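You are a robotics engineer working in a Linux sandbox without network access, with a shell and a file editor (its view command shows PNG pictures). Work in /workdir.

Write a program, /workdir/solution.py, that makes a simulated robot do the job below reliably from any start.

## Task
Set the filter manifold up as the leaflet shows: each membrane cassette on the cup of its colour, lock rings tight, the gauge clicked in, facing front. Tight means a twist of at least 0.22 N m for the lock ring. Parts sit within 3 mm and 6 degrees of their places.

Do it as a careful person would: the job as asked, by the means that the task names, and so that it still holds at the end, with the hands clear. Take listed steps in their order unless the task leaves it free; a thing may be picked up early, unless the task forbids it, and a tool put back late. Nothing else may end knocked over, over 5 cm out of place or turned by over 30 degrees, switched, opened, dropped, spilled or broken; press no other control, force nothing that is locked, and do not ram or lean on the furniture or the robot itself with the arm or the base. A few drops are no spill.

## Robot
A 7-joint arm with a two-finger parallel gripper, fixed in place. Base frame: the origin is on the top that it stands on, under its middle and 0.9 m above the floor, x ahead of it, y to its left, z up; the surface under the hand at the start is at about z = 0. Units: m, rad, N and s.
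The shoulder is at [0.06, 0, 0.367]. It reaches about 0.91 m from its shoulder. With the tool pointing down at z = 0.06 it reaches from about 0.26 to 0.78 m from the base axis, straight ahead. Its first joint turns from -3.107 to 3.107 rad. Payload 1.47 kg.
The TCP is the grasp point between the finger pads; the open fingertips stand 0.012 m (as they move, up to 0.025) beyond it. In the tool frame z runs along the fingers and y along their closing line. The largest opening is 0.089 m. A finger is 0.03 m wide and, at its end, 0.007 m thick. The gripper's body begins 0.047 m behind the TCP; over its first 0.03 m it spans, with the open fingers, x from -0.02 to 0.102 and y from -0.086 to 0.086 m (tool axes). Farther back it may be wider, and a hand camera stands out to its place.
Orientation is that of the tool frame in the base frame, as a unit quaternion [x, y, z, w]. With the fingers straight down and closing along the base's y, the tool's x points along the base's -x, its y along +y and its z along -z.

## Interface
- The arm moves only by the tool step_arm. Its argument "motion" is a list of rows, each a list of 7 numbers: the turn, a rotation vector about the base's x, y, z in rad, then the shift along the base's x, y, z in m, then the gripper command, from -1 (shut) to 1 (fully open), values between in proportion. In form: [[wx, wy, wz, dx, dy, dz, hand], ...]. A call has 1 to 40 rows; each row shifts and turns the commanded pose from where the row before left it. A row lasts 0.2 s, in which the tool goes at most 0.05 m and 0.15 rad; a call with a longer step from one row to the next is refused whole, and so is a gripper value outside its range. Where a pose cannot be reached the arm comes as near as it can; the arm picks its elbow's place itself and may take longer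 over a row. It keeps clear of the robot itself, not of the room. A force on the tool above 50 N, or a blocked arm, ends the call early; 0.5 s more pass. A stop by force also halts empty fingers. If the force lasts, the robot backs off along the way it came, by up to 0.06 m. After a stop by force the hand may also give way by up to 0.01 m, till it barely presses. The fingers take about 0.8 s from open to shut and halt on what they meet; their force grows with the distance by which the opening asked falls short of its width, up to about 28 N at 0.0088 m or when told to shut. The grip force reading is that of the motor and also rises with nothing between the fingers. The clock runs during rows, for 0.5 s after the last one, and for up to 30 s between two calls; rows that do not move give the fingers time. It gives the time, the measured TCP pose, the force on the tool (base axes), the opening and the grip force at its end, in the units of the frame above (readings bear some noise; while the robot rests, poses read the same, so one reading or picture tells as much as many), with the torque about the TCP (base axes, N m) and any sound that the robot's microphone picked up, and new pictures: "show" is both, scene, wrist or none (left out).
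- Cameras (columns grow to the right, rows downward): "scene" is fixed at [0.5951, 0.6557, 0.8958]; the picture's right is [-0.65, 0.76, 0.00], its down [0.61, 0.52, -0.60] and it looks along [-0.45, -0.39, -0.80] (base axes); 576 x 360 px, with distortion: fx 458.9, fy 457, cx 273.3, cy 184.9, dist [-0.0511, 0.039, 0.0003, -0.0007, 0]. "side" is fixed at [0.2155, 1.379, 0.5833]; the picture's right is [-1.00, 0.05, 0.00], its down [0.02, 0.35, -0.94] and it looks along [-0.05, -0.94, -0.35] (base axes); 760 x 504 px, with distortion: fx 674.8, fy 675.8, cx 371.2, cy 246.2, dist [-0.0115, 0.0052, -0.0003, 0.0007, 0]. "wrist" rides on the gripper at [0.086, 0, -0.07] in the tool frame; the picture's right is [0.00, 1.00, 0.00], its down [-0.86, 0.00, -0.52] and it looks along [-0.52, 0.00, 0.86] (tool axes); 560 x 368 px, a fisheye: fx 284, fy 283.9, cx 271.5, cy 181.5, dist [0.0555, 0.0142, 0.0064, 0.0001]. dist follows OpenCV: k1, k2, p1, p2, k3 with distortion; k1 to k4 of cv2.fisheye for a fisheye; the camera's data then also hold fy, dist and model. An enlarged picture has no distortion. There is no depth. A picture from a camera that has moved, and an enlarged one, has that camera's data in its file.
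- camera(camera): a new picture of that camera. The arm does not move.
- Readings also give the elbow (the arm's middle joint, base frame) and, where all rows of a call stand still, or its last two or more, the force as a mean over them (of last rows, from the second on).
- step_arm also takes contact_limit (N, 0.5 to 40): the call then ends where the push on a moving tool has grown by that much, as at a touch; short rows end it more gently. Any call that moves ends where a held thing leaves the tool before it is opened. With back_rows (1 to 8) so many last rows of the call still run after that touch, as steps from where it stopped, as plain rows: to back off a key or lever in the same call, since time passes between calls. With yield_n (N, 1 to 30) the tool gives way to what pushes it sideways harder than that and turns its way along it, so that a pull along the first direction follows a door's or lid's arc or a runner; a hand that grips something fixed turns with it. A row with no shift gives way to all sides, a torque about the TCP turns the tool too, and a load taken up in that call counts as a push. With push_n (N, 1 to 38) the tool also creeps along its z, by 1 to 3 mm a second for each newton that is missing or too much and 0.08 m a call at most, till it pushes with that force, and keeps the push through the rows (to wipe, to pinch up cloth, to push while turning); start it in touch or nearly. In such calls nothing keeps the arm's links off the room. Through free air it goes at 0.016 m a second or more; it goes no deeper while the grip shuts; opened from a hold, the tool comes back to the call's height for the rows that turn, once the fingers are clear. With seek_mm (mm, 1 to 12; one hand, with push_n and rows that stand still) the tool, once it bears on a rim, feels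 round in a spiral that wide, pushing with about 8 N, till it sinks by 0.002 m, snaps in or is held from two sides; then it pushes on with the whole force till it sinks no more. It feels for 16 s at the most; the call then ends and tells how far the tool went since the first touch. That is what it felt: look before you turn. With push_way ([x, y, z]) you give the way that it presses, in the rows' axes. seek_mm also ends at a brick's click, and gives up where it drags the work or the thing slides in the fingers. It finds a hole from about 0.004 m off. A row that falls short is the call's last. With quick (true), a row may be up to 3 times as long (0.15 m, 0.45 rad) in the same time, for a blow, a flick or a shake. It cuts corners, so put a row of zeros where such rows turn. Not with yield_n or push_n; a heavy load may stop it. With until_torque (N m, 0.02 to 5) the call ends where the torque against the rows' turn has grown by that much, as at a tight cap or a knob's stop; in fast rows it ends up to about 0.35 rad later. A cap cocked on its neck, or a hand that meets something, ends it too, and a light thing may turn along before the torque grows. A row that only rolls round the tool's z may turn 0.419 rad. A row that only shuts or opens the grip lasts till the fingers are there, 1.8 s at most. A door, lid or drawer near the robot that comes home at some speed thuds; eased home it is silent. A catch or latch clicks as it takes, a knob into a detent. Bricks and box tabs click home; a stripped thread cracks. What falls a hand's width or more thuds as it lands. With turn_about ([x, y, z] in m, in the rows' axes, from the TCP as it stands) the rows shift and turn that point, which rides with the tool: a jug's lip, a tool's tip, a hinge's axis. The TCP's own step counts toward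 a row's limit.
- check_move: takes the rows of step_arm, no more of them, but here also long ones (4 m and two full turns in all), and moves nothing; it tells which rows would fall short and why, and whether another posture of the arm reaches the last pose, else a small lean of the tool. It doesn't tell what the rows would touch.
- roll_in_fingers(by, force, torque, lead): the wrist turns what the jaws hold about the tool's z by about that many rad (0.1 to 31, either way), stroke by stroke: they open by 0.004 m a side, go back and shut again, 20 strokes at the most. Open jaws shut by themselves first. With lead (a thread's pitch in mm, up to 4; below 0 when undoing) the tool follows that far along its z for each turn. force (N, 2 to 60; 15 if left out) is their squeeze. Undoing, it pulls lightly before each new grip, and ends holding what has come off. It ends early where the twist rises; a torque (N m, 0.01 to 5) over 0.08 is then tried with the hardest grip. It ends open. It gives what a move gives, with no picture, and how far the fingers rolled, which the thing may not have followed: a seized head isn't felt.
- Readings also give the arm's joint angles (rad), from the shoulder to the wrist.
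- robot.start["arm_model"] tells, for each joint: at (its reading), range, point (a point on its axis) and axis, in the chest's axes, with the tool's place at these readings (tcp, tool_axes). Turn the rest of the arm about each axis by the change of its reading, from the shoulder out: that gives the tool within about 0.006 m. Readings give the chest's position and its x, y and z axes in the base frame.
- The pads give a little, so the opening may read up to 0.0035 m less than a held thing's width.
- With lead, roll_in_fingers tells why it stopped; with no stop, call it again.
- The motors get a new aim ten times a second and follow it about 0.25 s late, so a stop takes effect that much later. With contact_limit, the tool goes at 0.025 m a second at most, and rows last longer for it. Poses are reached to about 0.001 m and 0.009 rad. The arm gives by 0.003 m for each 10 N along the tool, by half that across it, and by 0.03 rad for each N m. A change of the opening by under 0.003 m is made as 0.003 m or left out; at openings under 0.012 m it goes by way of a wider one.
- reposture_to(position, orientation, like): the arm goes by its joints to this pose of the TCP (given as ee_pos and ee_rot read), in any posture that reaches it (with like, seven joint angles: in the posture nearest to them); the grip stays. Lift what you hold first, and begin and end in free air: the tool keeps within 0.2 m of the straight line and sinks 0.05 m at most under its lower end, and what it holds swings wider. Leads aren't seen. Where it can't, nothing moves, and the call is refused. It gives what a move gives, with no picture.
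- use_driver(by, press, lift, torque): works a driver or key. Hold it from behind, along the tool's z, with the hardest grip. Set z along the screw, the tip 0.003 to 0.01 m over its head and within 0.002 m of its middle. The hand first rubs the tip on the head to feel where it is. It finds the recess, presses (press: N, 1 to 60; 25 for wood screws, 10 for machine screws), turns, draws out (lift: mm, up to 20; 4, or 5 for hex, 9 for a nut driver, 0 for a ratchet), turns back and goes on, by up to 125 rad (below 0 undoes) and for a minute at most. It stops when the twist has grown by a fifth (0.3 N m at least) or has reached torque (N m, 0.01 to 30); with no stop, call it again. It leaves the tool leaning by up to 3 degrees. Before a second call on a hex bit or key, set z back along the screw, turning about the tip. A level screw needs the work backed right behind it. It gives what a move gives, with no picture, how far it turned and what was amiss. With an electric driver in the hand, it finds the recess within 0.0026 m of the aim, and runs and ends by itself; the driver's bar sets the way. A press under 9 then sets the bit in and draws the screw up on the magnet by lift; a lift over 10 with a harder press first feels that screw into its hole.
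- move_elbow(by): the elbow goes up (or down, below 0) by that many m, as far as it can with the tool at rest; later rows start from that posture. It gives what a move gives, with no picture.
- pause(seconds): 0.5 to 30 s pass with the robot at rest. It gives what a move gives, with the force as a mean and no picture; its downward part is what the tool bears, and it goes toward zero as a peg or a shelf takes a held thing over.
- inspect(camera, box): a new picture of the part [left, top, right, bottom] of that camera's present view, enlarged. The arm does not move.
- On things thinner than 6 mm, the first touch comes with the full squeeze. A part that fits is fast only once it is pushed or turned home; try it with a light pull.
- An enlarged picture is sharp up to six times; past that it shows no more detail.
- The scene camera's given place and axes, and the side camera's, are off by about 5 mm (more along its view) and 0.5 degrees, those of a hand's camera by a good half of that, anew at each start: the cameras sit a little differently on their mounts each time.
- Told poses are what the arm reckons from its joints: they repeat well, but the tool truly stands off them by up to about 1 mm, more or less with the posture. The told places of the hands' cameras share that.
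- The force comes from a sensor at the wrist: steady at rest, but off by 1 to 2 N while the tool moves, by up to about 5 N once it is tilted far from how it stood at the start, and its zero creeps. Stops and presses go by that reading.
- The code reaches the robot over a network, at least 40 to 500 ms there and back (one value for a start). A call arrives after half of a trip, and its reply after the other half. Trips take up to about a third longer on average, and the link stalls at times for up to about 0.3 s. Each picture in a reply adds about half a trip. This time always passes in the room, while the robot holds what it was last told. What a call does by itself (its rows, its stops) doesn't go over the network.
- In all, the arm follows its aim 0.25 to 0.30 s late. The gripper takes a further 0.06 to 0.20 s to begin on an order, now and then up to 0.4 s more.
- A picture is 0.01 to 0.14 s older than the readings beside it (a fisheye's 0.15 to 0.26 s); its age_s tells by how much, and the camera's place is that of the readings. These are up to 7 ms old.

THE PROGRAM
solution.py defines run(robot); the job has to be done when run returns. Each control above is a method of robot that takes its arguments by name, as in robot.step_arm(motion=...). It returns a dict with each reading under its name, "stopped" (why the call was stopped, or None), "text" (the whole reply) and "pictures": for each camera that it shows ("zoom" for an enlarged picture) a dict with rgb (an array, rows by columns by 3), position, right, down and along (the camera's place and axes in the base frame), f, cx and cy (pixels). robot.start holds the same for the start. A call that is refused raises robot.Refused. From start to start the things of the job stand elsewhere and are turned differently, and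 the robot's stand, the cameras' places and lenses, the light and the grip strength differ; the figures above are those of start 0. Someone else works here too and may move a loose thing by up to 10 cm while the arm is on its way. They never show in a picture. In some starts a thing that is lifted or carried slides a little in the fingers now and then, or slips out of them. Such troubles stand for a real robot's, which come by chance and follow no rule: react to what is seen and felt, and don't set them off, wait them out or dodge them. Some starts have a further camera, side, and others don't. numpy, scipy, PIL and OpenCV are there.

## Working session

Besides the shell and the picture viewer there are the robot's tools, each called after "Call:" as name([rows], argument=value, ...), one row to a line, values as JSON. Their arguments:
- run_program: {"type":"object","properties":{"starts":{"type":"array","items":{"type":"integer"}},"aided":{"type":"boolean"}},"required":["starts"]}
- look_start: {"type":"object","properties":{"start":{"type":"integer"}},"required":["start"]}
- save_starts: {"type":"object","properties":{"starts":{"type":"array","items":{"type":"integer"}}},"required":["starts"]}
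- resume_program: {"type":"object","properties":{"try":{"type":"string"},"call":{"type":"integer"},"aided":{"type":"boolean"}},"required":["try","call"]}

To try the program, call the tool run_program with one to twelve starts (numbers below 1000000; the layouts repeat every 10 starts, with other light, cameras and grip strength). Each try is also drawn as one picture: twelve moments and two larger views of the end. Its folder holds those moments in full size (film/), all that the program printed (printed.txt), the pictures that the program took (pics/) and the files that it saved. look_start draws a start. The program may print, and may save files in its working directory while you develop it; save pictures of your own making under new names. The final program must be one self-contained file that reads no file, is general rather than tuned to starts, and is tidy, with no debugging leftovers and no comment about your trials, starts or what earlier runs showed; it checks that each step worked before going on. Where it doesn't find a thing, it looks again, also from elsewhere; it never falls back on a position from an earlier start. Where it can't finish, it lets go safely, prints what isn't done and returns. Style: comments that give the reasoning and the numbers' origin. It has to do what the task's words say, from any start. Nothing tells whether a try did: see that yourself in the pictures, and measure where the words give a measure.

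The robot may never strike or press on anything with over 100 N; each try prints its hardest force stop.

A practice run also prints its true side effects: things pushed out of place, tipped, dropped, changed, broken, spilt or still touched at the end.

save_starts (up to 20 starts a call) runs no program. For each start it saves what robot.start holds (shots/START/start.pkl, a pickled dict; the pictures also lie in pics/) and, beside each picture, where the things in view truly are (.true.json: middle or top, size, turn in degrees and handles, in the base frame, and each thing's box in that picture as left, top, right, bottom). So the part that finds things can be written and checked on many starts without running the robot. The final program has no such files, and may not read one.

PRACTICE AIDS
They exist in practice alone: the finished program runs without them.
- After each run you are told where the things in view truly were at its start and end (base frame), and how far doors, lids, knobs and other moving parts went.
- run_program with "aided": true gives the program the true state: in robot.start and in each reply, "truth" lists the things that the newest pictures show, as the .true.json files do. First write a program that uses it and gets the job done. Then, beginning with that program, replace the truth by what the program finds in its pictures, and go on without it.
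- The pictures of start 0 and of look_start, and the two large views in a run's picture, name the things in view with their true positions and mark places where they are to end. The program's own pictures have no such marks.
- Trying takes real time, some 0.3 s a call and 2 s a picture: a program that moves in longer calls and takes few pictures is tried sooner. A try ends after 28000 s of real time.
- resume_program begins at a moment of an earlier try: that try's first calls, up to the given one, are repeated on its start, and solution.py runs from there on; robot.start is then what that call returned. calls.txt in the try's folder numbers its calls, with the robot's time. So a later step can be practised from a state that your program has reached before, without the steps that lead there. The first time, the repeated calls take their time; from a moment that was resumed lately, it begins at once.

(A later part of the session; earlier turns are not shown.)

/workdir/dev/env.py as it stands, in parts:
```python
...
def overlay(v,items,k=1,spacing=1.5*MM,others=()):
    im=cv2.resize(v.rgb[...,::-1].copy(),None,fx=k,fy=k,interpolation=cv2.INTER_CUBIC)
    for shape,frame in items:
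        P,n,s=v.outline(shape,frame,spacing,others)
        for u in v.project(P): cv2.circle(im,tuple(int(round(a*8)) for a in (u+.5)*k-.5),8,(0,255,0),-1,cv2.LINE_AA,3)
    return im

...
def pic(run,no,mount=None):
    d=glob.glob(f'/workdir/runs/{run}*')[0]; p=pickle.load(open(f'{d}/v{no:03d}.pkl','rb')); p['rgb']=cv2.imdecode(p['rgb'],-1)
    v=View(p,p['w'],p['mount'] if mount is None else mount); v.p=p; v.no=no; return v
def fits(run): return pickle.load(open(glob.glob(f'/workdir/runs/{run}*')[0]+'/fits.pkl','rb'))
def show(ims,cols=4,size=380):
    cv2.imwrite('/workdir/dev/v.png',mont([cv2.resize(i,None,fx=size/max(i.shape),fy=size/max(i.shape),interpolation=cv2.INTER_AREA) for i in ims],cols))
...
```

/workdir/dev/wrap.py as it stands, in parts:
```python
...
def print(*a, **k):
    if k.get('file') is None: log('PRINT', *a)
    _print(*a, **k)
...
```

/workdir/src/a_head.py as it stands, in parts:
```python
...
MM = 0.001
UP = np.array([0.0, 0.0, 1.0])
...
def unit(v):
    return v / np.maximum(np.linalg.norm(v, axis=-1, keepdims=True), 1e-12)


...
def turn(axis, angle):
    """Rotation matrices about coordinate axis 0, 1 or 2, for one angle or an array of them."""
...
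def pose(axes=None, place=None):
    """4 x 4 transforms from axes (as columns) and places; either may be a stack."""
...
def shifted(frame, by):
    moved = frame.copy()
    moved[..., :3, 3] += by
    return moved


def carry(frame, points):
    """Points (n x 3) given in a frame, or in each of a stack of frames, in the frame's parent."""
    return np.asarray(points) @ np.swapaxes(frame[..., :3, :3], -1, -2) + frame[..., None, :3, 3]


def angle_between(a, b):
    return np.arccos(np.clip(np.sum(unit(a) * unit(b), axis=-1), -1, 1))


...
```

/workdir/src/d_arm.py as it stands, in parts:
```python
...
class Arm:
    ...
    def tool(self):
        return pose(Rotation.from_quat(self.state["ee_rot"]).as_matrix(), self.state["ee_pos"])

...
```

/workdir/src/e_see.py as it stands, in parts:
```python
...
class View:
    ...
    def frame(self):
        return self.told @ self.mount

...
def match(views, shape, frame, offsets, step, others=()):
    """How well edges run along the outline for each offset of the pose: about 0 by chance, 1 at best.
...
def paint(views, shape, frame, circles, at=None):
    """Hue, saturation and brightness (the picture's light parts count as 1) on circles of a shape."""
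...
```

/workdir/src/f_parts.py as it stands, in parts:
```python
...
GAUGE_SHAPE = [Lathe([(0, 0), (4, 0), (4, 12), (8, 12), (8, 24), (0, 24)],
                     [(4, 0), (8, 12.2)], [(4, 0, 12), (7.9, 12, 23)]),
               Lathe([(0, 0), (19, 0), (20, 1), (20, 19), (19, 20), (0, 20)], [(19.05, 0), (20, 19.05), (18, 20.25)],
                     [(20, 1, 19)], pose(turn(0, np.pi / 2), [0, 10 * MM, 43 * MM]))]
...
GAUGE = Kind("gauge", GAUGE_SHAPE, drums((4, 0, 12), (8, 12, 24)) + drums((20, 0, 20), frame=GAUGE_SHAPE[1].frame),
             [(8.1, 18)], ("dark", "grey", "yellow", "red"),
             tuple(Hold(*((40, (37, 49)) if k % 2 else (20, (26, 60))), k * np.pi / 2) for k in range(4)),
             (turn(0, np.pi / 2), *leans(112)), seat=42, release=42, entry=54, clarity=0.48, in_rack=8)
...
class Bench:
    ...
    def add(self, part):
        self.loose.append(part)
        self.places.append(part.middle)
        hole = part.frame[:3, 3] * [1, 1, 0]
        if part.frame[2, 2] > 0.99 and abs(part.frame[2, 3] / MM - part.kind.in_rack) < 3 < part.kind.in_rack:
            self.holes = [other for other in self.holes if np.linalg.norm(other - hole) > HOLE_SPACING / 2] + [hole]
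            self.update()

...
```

View /workdir/dev/v.png

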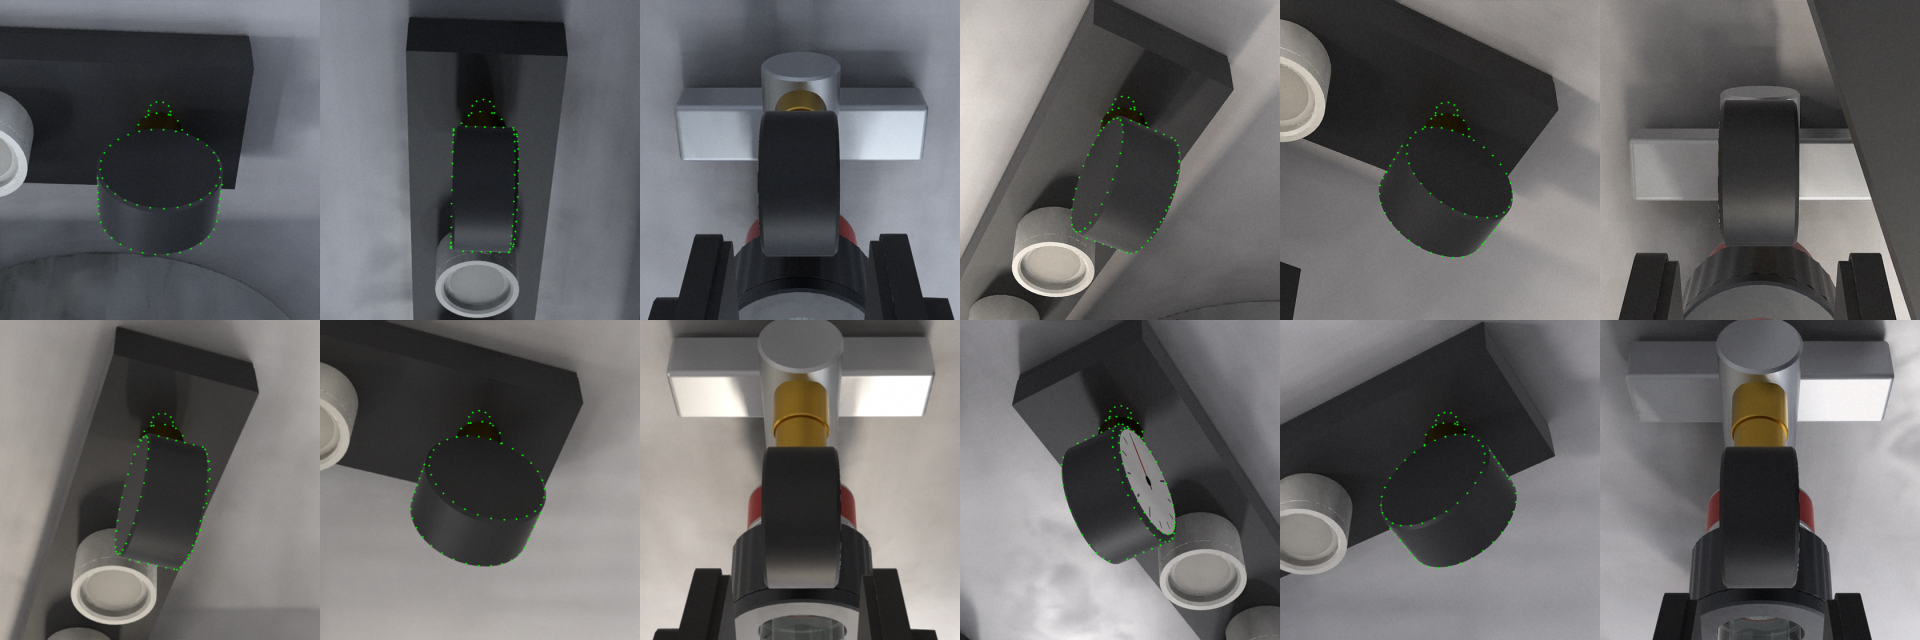

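```bash
cd /workdir && cat > /tmp/t.py <<'E'
exec(open('/workdir/dev/env.py').read())
np.set_printoptions(precision=2,suppress=True)
rows=[]
for d in sorted(glob.glob('/workdir/runs/03[467]_*/fits.pkl')):
    run=d.split('/')[-2]; seen=set()
    for f in sorted([f for f in fits(run) if f['kind']=='gauge' and f['q']>.5],key=lambda f:-f['q']):
        for n in f['views']:
            if n in seen: continue
            seen.add(n); v=pic(run,n); T=[t for t in v.p['truth'] if 'gauge' in t['name']]
            if not T or T[0]['tilt']>3: continue
            fr=f['frame']
            if np.cos(np.arctan2(fr[1,0],fr[0,0])-np.radians(T[0]['yaw']))<0: fr=fr@pose(turn(2,np.pi))
            c=unit(v.eye-carry(fr,[[0,0,.043]])[0])@-fr[:3,1]
            w=paint([v],GAUGE_SHAPE,fr,[(20.1,10)],GAUGE_SHAPE[1].frame)[:,2]
            for z in (20.1,-.1):
                p=paint([v],GAUGE_SHAPE,fr,[(12,z)],GAUGE_SHAPE[1].frame)[:,2]
                if len(p)>8 and len(w): rows.append((z>0,abs(c),np.median(p),np.median(p)/np.median(w),np.median(p)/np.percentile(w,25)))
R=np.array(sorted(rows))
for side in (0,1):
    r=R[R[:,0]==side]; print(side,len(r)); print(r[:,1:].T)
E
python /tmp/t.py; echo; sed -n '/=== fit gauge/,$p' runs/037_start57/log.txt | grep -v "fit g/\|TRUTH" | cut -c1-200 | head -60
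```

```text
0 20
[[0.03 0.05 0.19 0.2  0.31 0.37 0.37 0.54 0.56 0.56 0.57 0.6  0.61 0.61 0.64 0.64 0.65 0.67 0.67 0.96]
 [0.4  0.37 0.44 0.43 0.47 0.29 0.28 0.25 0.25 0.24 0.25 0.28 0.22 0.22 0.24 0.24 0.22 0.38 0.34 0.24]
 [1.49 1.17 1.47 1.53 1.11 0.94 0.91 0.66 0.63 0.65 0.67 0.71 0.66 0.65 0.62 0.6  0.59 0.57 0.7  0.34]
 [1.73 1.26 1.54 1.66 1.19 1.1  1.05 0.79 0.79 0.8  0.8  0.74 0.75 0.73 0.75 0.73 0.7  0.71 0.78 0.37]]
1 8
[[0.15 0.29 0.29 0.34 0.36 0.36 0.41 0.47]
 [1.01 1.03 1.02 0.9  1.07 1.09 1.14 1.1 ]
 [3.29 3.1  3.04 2.92 3.57 3.4  3.49 3.14]
 [3.82 3.65 3.81 3.35 3.72 3.57 3.95 3.51]]

[638 1040s] === fit gauge port
[638 1040s] transfer gauge lean 0 width 20 cost 0.1 seat (1s)
[641 1045s] travel True dev 0.01 (0s)
[643 1046s]    fit measure_part/locate [111] q 0.56 at [ 130.  -365.8    8.3] tilt 0.3 gauge err [-0.8 -0.9 -0.2] truetilt 0
[646 1051s] go_in short -0.3 F [0.6, 0.0, 0.7] miss [-0.1 -0.4] (0s)
[647 1052s] squeeze w 0.0199 F [0.5, 0.0, 0.8] (0s)
[651 1056s]    locate_held [112] q 0.66 moved [0.1 0.6 0.7] tilt 0.1 gauge err [-0.6 -0.1  1.1] truetilt 0 (1s)
[656 1064s] travel True dev 0.00 (0s)
[658 1066s]    locate_held [113] q 0.39 moved [0.1 8.6 5.3] tilt 16.7 gauge err [ 0.8 -1.   7.9] truetilt 1 (1s)
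[659 1066s]    fit measure_seat/locate_seat [114] q 0.96 at [ 317.9 -202.4   -0. ] tilt 0.0 
[659 1066s] PRINT gauge (port): the part can't be brought to its seat as it is held
[659 1066s] === regain [ 319.3 -203.9  154.8]
[664 1075s] travel True dev 0.09 (0s)
[666 1076s]    locate_held [115] q 0.55 moved [ 2.6 -1.  -8.5] tilt 1.3 gauge err [ 2.8 -2.2 -0.8] truetilt 17 (1s)
[668 1078s] travel True dev 0.02 (0s)
[670 1079s]    locate_held [116] q 0.62 moved [-0.1  0.  -0. ] tilt 0.1 gauge err [ 2.8 -3.2 -0.8] truetilt 19 (0s)
[673 1083s]    step_arm stop: stopped in row 5: the force on the tool changed by as much a heard None F [0.7, -0.1, 1.8] z 0.0745
[673 1083s] go_in short 10.4 F [0.7, -0.1, 1.8] miss [-0.1 -1.5] (0s)
[679 1090s] travel True dev 0.11 (0s)
[681 1091s]    locate_held [117] q 0.71 moved [-0.3  0.   0.4] tilt 0.3 gauge err [ 3.1 -1.4 -0.8] truetilt 19 (0s)
[684 1096s]    step_arm stop: stopped in row 4: the force on the tool changed by as much a heard None F [0.8, -0.1, 1.3] z 0.0744
[684 1096s] go_in short 10.6 F [0.8, -0.1, 1.3] miss [-0.3  1.4] (0s)
[690 1101s] travel True dev 0.10 (0s)
[692 1102s]    locate_held [118] q 0.56 moved [-0.1 -0.   0.1] tilt 0.3 gauge err [ 3.8 -0.9 -0.6] truetilt 19 (1s)
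[695 1107s]    step_arm stop: stopped in row 5: the force on the tool changed by as much a heard None F [0.8, 0.0, 1.5] z 0.0744
[695 1107s] go_in short 10.7 F [0.8, 0.0, 1.5] miss [-0.1  0. ] (0s)
[702 1114s] travel True dev 0.02 (0s)
[704 1115s]    locate_held [119] q 0.63 moved [ 0.  0. -0.] tilt 0.2 gauge err [ 4.  -0.9 -0.2] truetilt 19 (1s)
[707 1120s]    step_arm stop: stopped in row 5: the force on the tool changed by as much a heard None F [0.9, -0.2, 1.7] z 0.0744
[707 1120s] go_in short 10.7 F [0.9, -0.2, 1.7] miss [-0.2  0. ] (0s)
[709 1122s] PRINT gauge (port): no place was found to put the part down
[709 1122s] === regain [ 319.3 -203.9  154.8]
[716 1129s] travel True dev 0.01 (0s)
[718 1130s]    locate_held [120] q 0.62 moved [ 0.1 -0.  -0.1] tilt 0.2 gauge err [ 2.8 -2.6 -0.8] truetilt 19 (0s)
[721 1134s]    step_arm stop: stopped in row 5: the force on the tool changed by as much a heard None F [0.7, 0.2, 2.2] z 0.0746
[721 1134s] go_in short 10.8 F [0.7, 0.2, 2.2] miss [-0.6  0.2] (0s)
[727 1141s] travel True dev 0.16 (0s)
[729 1142s]    locate_held [121] q 0.64 moved [-0.1 -0.   0.2] tilt 0.3 gauge err [ 3.8 -1.3 -0.7] truetilt 18 (0s)
[732 1146s]    step_arm stop: stopped in row 4: the force on the tool changed by as much a heard None F [0.7, 0.0, 1.4] z 0.0746
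[732 1146s] go_in short 10.9 F [0.7, 0.0, 1.4] miss [ 0.1 -0.4] (0s)
[738 1152s] travel True dev 0.04 (0s)
[740 1153s]    locate_held [122] q 0.62 moved [-0. -0.  0.] tilt 0.3 gauge err [ 3.3 -0.8 -0.1] truetilt 19 (0s)
[743 1157s]    step_arm stop: stopped in row 5: the force on the tool changed by as much a heard None F [0.5, 0.1, 1.9] z 0.0744
[743 1157s] go_in short 10.8 F [0.5, 0.1, 1.9] miss [0.2 1.2] (0s)
[749 1163s] travel True dev 0.30 (0s)
[751 1164s]    locate_held [123] q 0.60 moved [ 0. -0. -0.] tilt 0.3 gauge err [ 3.1 -0.8 -0.4] truetilt 19 (0s)
[754 1168s]    step_arm stop: stopped in row 5: the force on the tool changed by as much a heard None F [0.6, -0.1, 2.0] z 0.0745
[754 1168s] go_in short 10.8 F [0.6, -0.1, 2.0] miss [-0.  -0.4] (0s)
[756 1171s] PRINT gauge (port): no place was found to put the part down
[756 1171s] === regain [ 319.3 -203.9  154.8]
[762 1176s] travel True dev 0.09 (0s)
[764 1177s]    locate_held [124] q 0.49 moved [-0.  0.  0.] tilt 0.1 gauge err [ 1.7 -3.1 -0.7] truetilt 19 (1s)
[767 1182s]    step_arm stop: stopped in row 5: the force on the tool changed by as much a heard None F [0.7, 0.0, 1.7] z 0.0745
[767 1182s] go_in short 10.9 F [0.7, 0.0, 1.7] miss [0.8 0.2] (0s)
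[773 1188s] travel True dev 0.21 (0s)
[775 1190s]    locate_held [125] q 0.57 moved [-0.   0.   0.1] tilt 0.3 gauge err [ 3.4 -1.5 -0.5] truetilt 19 (1s)
[778 1194s]    step_arm stop: stopped in row 5: the force on the tool changed by as much a heard None F [0.8, 0.2, 1.4] z 0.0746
[778 1194s] go_in short 11.0 F [0.8, 0.2, 1.4] miss [0. 1.] (0s)
[784 1201s] travel True dev 0.02 (0s)
[786 1202s]    locate_held [126] q 0.59 moved [-0.1  0.1  0.1] tilt 0.2 gauge err [ 3.5 -0.6 -0. ] truetilt 19 (1s)
```

```bash
cd /workdir && for s in 41 42 48 49; do echo "--- $s"; grep -v "fit g/\|TRUTH" runs/037_start$s/log.txt | grep -B9 -A7 "PRINT.*can't be brought" | cut -c1-210; done
```

```text
--- 41
[676 1223s]    fit measure_part/locate [110] q 0.61 at [ 172.9 -307.7    8.4] tilt 0.2 gauge err [-0.2  0.4 -0.1] truetilt 0
[679 1228s] go_in short 0.3 F [0.5, 0.7, 0.9] miss [-0.3  0.6] (0s)
[680 1230s] squeeze w 0.0202 F [0.2, 1.0, 0.8] (0s)
[684 1235s]    locate_held [111] q 0.69 moved [ 0.3 -0.8  0.5] tilt 2.1 gauge err [ 0.7 -0.6  0.9] truetilt 0 (1s)
[688 1240s] REFUSED reposture_to it found no way there; nothing moved ([-1.42, 0.1, 0.61, 2.54, 0.85, 0.26, -0.32], [-1.92, 0.52, 1.51, 2.6, 1.76, -0.44, -0.54])
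[691 1243s] REFUSED reposture_to it found no way there; nothing moved ([-1.34, -0.03, 0.88, 2.76, 1.3, 0.08, 0.11], [-2.36, 0.93, 2.36, 2.65, 2.68, -1.14, -0.77])
[692 1243s] REFUSED reposture_to it found no way there; nothing moved ([-1.34, -0.03, 0.88, 2.76, 1.3, 0.08, 0.11], [-2.21, 0.34, 1.92, 2.2, 2.39, -0.64, -0.73])
[693 1243s] REFUSED reposture_to it found no way there; nothing moved ([-1.34, -0.03, 0.88, 2.76, 1.3, 0.08, 0.11], [-2.21, 0.34, 1.92, 2.2, 2.39, -0.64, -0.73])
[693 1243s] travel False dev 1.09 (1s)
[693 1243s] PRINT gauge (port): the part can't be brought to its seat as it is held
[693 1243s] === regain [ 360.6 -212.2  149.6]
[698 1251s] travel True dev 0.02 (0s)
[700 1252s]    locate_held [112] q 0.62 moved [-0.1  0.2 -0.2] tilt 0.2 gauge err [ 0.  -0.4  1.2] truetilt 2 (0s)
[703 1258s] go_in short 1.1 F [0.1, 1.6, 3.8] miss [ 0.  -0.3] (0s)
[706 1263s] === fit gauge port
[706 1263s] transfer gauge lean 30 width 20 cost 0.1 seat (2s)
[708 1267s] travel True dev 0.05 (0s)
--- 42
[266 465s] travel False dev 2.75 (0s)
[267 465s] REFUSED reposture_to it found no way there; nothing moved ([0.4, -0.45, 0.0, 2.3, -2.74, -0.51, 2.06], [0.03, -0.26, -0.01, 2.47, -1.37, 0.03, 1.46])
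[268 465s] REFUSED reposture_to it found no way there; nothing moved ([0.4, -0.45, 0.0, 2.3, -2.74, -0.51, 2.06], [0.03, -0.26, -0.01, 2.47, -1.37, 0.03, 1.46])
[269 465s] REFUSED reposture_to it found no way there; nothing moved ([0.4, -0.45, 0.0, 2.3, -2.74, -0.51, 2.06], [0.03, -0.26, -0.01, 2.47, -1.37, 0.03, 1.46])
[269 465s] travel False dev 2.74 (0s)
[270 465s] REFUSED reposture_to it found no way there; nothing moved ([0.4, -0.45, 0.0, 2.3, -2.74, -0.51, 2.06], [0.04, -0.26, -0.01, 2.46, -1.38, 0.03, 2.24])
[271 465s] REFUSED reposture_to it found no way there; nothing moved ([0.4, -0.45, 0.0, 2.3, -2.74, -0.51, 2.06], [0.04, -0.26, -0.01, 2.46, -1.38, 0.03, 2.24])
[272 465s] REFUSED reposture_to it found no way there; nothing moved ([0.4, -0.45, 0.0, 2.3, -2.74, -0.51, 2.06], [0.04, -0.26, -0.01, 2.46, -1.38, 0.03, 2.24])
[272 465s] travel False dev 2.73 (0s)
[272 465s] PRINT cassette (blue): the part can't be brought to its seat as it is held
[272 465s] === regain [394.4 222.5 420.8]
[273 465s] REFUSED reposture_to it found no way there; nothing moved ([0.4, -0.45, 0.0, 2.3, -2.74, -0.51, 2.06], [-0.21, -0.07, 0.0, 2.31, -1.37, -0.0, 1.14])
[274 465s] REFUSED reposture_to it found no way there; nothing moved ([0.4, -0.45, 0.0, 2.3, -2.74, -0.51, 2.06], [-0.21, -0.07, 0.0, 2.31, -1.37, -0.0, 1.14])
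[275 465s] REFUSED reposture_to it found no way there; nothing moved ([0.4, -0.45, 0.0, 2.3, -2.74, -0.51, 2.06], [-0.21, -0.07, 0.0, 2.31, -1.37, -0.0, 1.14])
[275 465s] travel False dev 2.74 (1s)
[276 465s] REFUSED reposture_to it found no way there; nothing moved ([0.4, -0.45, 0.0, 2.3, -2.74, -0.51, 2.06], [-0.21, -0.07, 0.0, 2.31, -1.37, -0.0, 1.01])
[277 465s] REFUSED reposture_to it found no way there; nothing moved ([0.4, -0.45, 0.0, 2.3, -2.74, -0.51, 2.06], [-0.21, -0.07, 0.0, 2.31, -1.37, -0.0, 1.01])
--- 48
[311 503s] travel False dev 1.97 (0s)
[312 503s] REFUSED reposture_to it found no way there; nothing moved ([0.76, 0.37, -1.18, 2.54, -1.94, -0.24, 1.8], [-0.19, -0.35, -0.3, 2.85, -0.34, 0.86, -0.4])
[313 503s] REFUSED reposture_to it found no way there; nothing moved ([0.76, 0.37, -1.18, 2.54, -1.94, -0.24, 1.8], [-0.19, -0.35, -0.3, 2.85, -0.34, 0.86, -0.4])
[314 503s] REFUSED reposture_to it found no way there; nothing moved ([0.76, 0.37, -1.18, 2.54, -1.94, -0.24, 1.8], [-0.19, -0.35, -0.3, 2.85, -0.34, 0.86, -0.4])
[314 503s] travel False dev 2.20 (0s)
[315 503s] REFUSED reposture_to it found no way there; nothing moved ([0.76, 0.37, -1.18, 2.54, -1.94, -0.24, 1.8], [-0.0, -0.0, -0.6, 2.72, -0.84, 0.28, 1.22])
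[316 503s] REFUSED reposture_to it found no way there; nothing moved ([0.76, 0.37, -1.18, 2.54, -1.94, -0.24, 1.8], [-0.0, -0.0, -0.6, 2.72, -0.84, 0.28, 1.22])
[317 503s] REFUSED reposture_to it found no way there; nothing moved ([0.76, 0.37, -1.18, 2.54, -1.94, -0.24, 1.8], [-0.0, -0.0, -0.6, 2.72, -0.84, 0.28, 1.22])
[317 503s] travel False dev 2.19 (0s)
[317 503s] PRINT cassette (blue): the part can't be brought to its seat as it is held
[317 503s] === regain [420.1 -96.8 127. ]
[318 503s] REFUSED reposture_to it found no way there; nothing moved ([0.76, 0.37, -1.18, 2.54, -1.94, -0.24, 1.8], [0.25, 0.03, -0.59, 2.37, -0.97, 0.5, 1.8])
[326 525s] travel True dev 0.20 (1s)
[328 526s]    locate_held [77] q 0.87 moved [0.  0.1 0. ] tilt 0.3 cassette err [-0.4 -0.1 -0.5] truetilt 0 (1s)
[331 533s] go_in short 0.7 F [0.2, 0.4, 0.1] miss [ 0.4 -0.4] (0s)
[334 538s] === fit cassette blue
[334 538s] transfer cassette lean 15 width 25 cost 0.2 seat (2s)
--- 49
[230 418s] travel False dev 2.43 (1s)
[231 418s] REFUSED reposture_to it found no way there; nothing moved ([-0.67, 0.21, 1.48, 2.68, 1.85, -0.38, -1.7], [-0.15, 0.02, 1.11, 2.44, 1.04, 0.24, -1.03])
[232 418s] REFUSED reposture_to it found no way there; nothing moved ([-0.67, 0.21, 1.48, 2.68, 1.85, -0.38, -1.7], [-0.17, -0.08, 1.07, 2.72, 1.06, 0.26, -1.04])
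[233 418s] REFUSED reposture_to it found no way there; nothing moved ([-0.67, 0.21, 1.48, 2.68, 1.85, -0.38, -1.7], [-0.15, 0.02, 1.11, 2.44, 1.04, 0.24, -1.03])
[233 418s] travel False dev 1.62 (1s)
[234 418s] REFUSED reposture_to it found no way there; nothing moved ([-0.67, 0.21, 1.48, 2.68, 1.85, -0.38, -1.7], [0.49, -0.07, 0.47, 2.76, 0.71, 0.24, -0.99])
[235 418s] REFUSED reposture_to it found no way there; nothing moved ([-0.67, 0.21, 1.48, 2.68, 1.85, -0.38, -1.7], [0.49, -0.07, 0.47, 2.76, 0.71, 0.24, -0.99])
[236 418s] REFUSED reposture_to it found no way there; nothing moved ([-0.67, 0.21, 1.48, 2.68, 1.85, -0.38, -1.7], [0.49, -0.07, 0.47, 2.76, 0.71, 0.24, -0.99])
[236 418s] travel False dev 2.32 (0s)
[236 418s] PRINT support (red): the part can't be brought to its seat as it is held
[236 418s] === regain [363.8 153.1 153.7]
[243 440s] travel True dev 0.04 (0s)
[245 442s]    locate_held [55] q 0.75 moved [-1.8  1.8 -0.6] tilt 4.3 support err [ 0.5  0.2 -0.2] truetilt 4 (1s)
[247 444s] travel True dev 0.01 (0s)
[249 446s]    locate_held [56] q 0.75 moved [-0.1  0.1 -0. ] tilt 0.0 support err [-0.1 -0.1 -0.1] truetilt 0 (1s)
[252 452s] go_in short 0.2 F [-0.5, -0.3, -0.8] miss [-0.1  0. ] (0s)
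[255 456s] === fit support red
```

```bash
cd /workdir && cat > /tmp/t.py <<'E'
exec(open('/workdir/dev/env.py').read())
ims=[]
for s,ns in ((57,(112,113,115)),(49,(114,115)),(45,(120,123,124))):
    run=f'037_start{s}'
    for n in ns:
        F=[f for f in fits(run) if f['views']==[n]]; print(s,n,[round(f['q'],2) for f in F])
        v=pic(run,n); im=overlay(v,[(GAUGE_SHAPE,F[-1]['frame'])],spacing=2*MM); ims.append(im)
show(ims,4,480)
E
python /tmp/t.py
```

```text
57 112 [np.float64(0.66), np.float64(0.74), np.float64(0.59), np.float64(0.66)]
57 113 [np.float64(0.39), np.float64(0.39), np.float64(0.39), np.float64(0.29)]
57 115 [np.float64(0.55), np.float64(0.5), np.float64(0.52), np.float64(0.36)]
49 114 [np.float64(0.49), np.float64(0.61), np.float64(0.48), np.float64(0.62)]
49 115 [np.float64(0.35), np.float64(0.42), np.float64(0.44), np.float64(0.36)]
45 120 [np.float64(0.43), np.float64(0.37), np.float64(0.33), np.float64(0.45)]
45 123 [np.float64(0.65), np.float64(0.67), np.float64(0.65), np.float64(0.64)]
45 124 [np.float64(0.57), np.float64(0.38), np.float64(0.58), np.float64(0.59)]
```

View /workdir/dev/v.png

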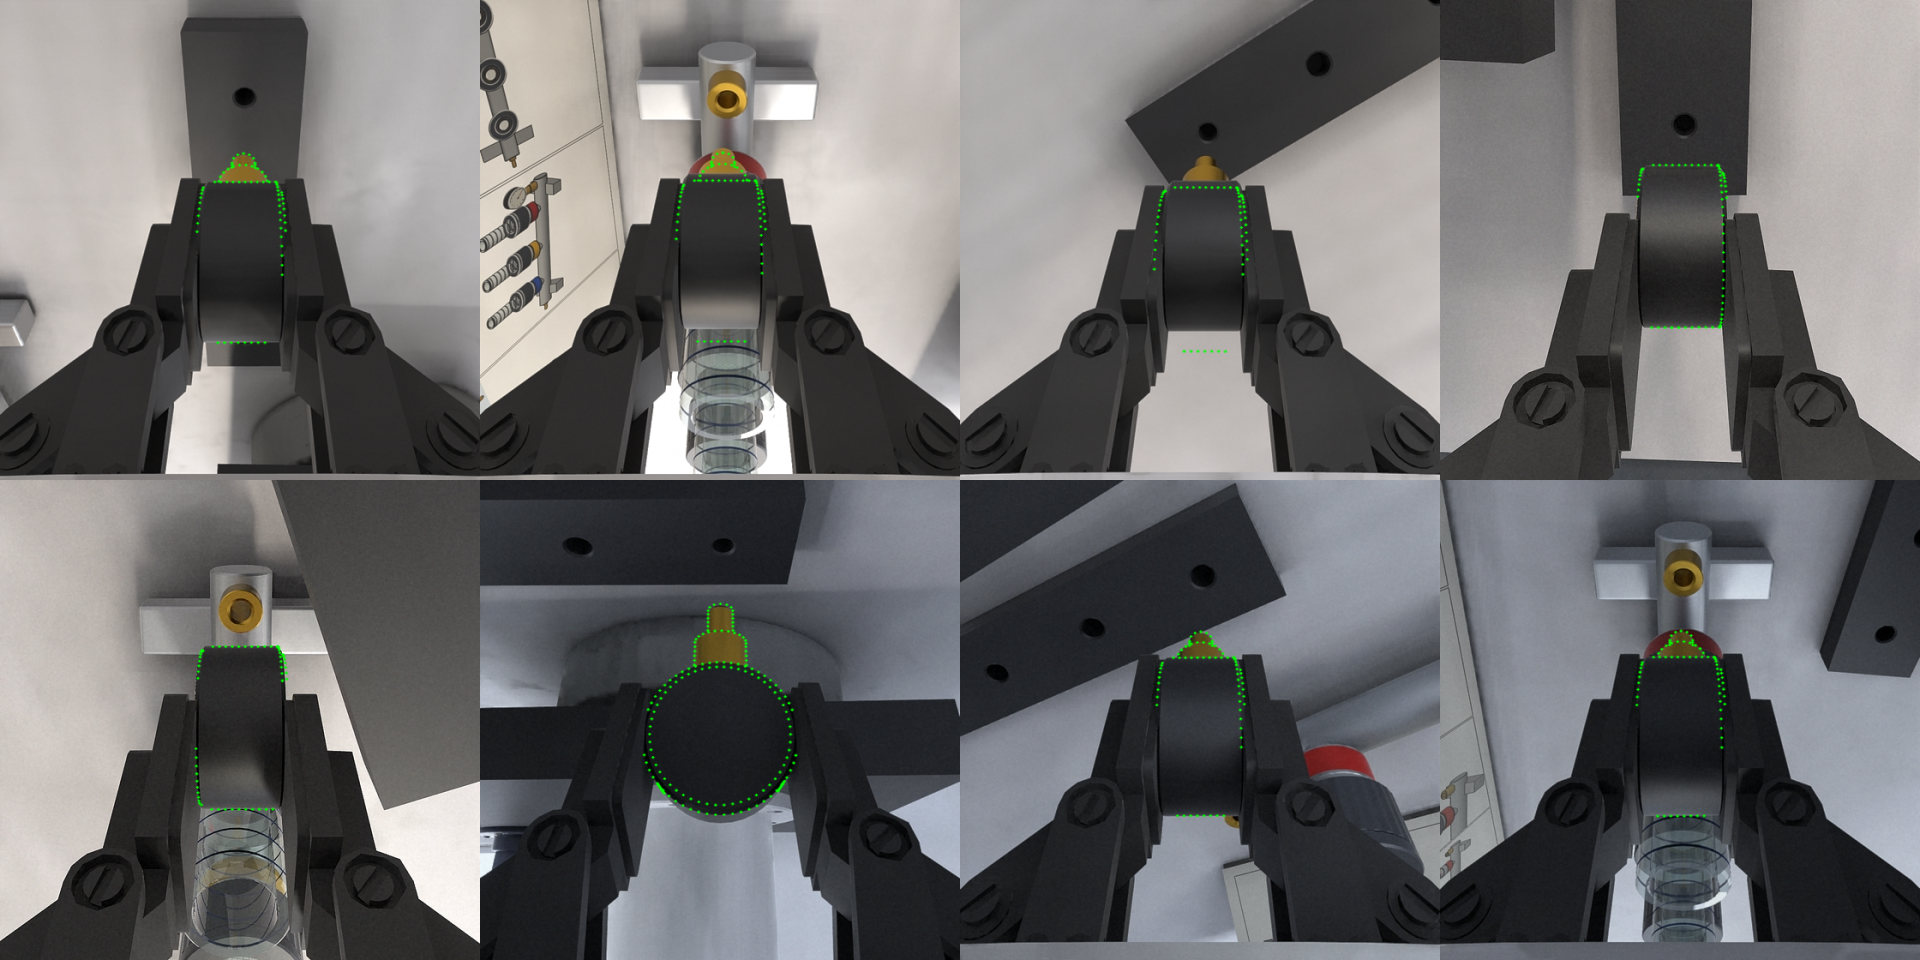

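```bash
cd /workdir && cat > /tmp/t.py <<'E'
exec(open('/workdir/dev/env.py').read())
np.set_printoptions(precision=2,suppress=True)
run='037_start57'; ims=[]
F=[f for f in fits(run) if f['views']==[113]]; v=pic(run,113); frame=F[-1]['start']
T=[t for t in v.p['truth'] if 'gauge' in t['name']][0]; print(np.array(T['centre'])*1e3-carry(frame,[GAUGE.middle])[0]*1e3)
x,y,z=v.tool[:3,:3].T; side=unit(np.cross(y,UP))
print(np.array([[match([v],GAUGE_SHAPE,shifted(frame,-s*MM*UP+a*MM*side+.5*MM*y),np.zeros((1,3)),MM)[0] for s in range(-2,9)] for a in range(-4,5)]))
for f in F: print(f['q'],(f['start']-frame)[:3,3]*1e3,np.degrees(angle_between(f['start'][:3,2],frame[:3,2])),match([v],GAUGE_SHAPE,f['start'],np.zeros((1,3)),.5*MM))
for fr in (frame,shifted(frame,-3*MM*UP),shifted(frame,-5*MM*UP),F[0]['frame']): ims.append(overlay(v,[(GAUGE_SHAPE,fr)],k=2,spacing=2*MM)[200:900,350:800])
show(ims,4,700)
E
python /tmp/t.py
```

```text
[-0.35  0.61 -3.94]
[[ 0.45  0.39  0.4   0.39  0.4   0.42  0.42  0.34  0.32  0.29  0.36]
 [ 0.55  0.44  0.42  0.47  0.46  0.35  0.4   0.42  0.34  0.35  0.3 ]
 [ 0.5   0.51  0.45  0.45  0.53  0.47  0.32  0.34  0.39  0.37  0.38]
 [ 0.5   0.5   0.47  0.5   0.52  0.6   0.51  0.37  0.3   0.37  0.39]
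 [ 0.43  0.45  0.45  0.42  0.45  0.6   0.62  0.52  0.38  0.25  0.31]
 [ 0.37  0.4   0.38  0.35  0.32  0.44  0.65  0.66  0.55  0.38  0.2 ]
 [ 0.26  0.3   0.3   0.25  0.16  0.21  0.43  0.65  0.67  0.56  0.45]
 [ 0.07  0.18  0.24  0.22  0.12  0.03  0.09  0.42  0.64  0.6   0.55]
 [-0.03  0.09  0.13  0.19  0.19  0.02 -0.01  0.11  0.46  0.59  0.56]]
0.39488811664956674 [0.16 8.77 5.13] 15.999988496313861 [0.72]
0.38576128081497224 [-1.5  12.66  4.98] 19.99998556711123 [0.64]
0.38708213753564485 [-0.15 16.44  9.68] 27.999979591760276 [0.68]
0.2851086537062677 [0. 0. 0.] 0.0 [0.38]
```

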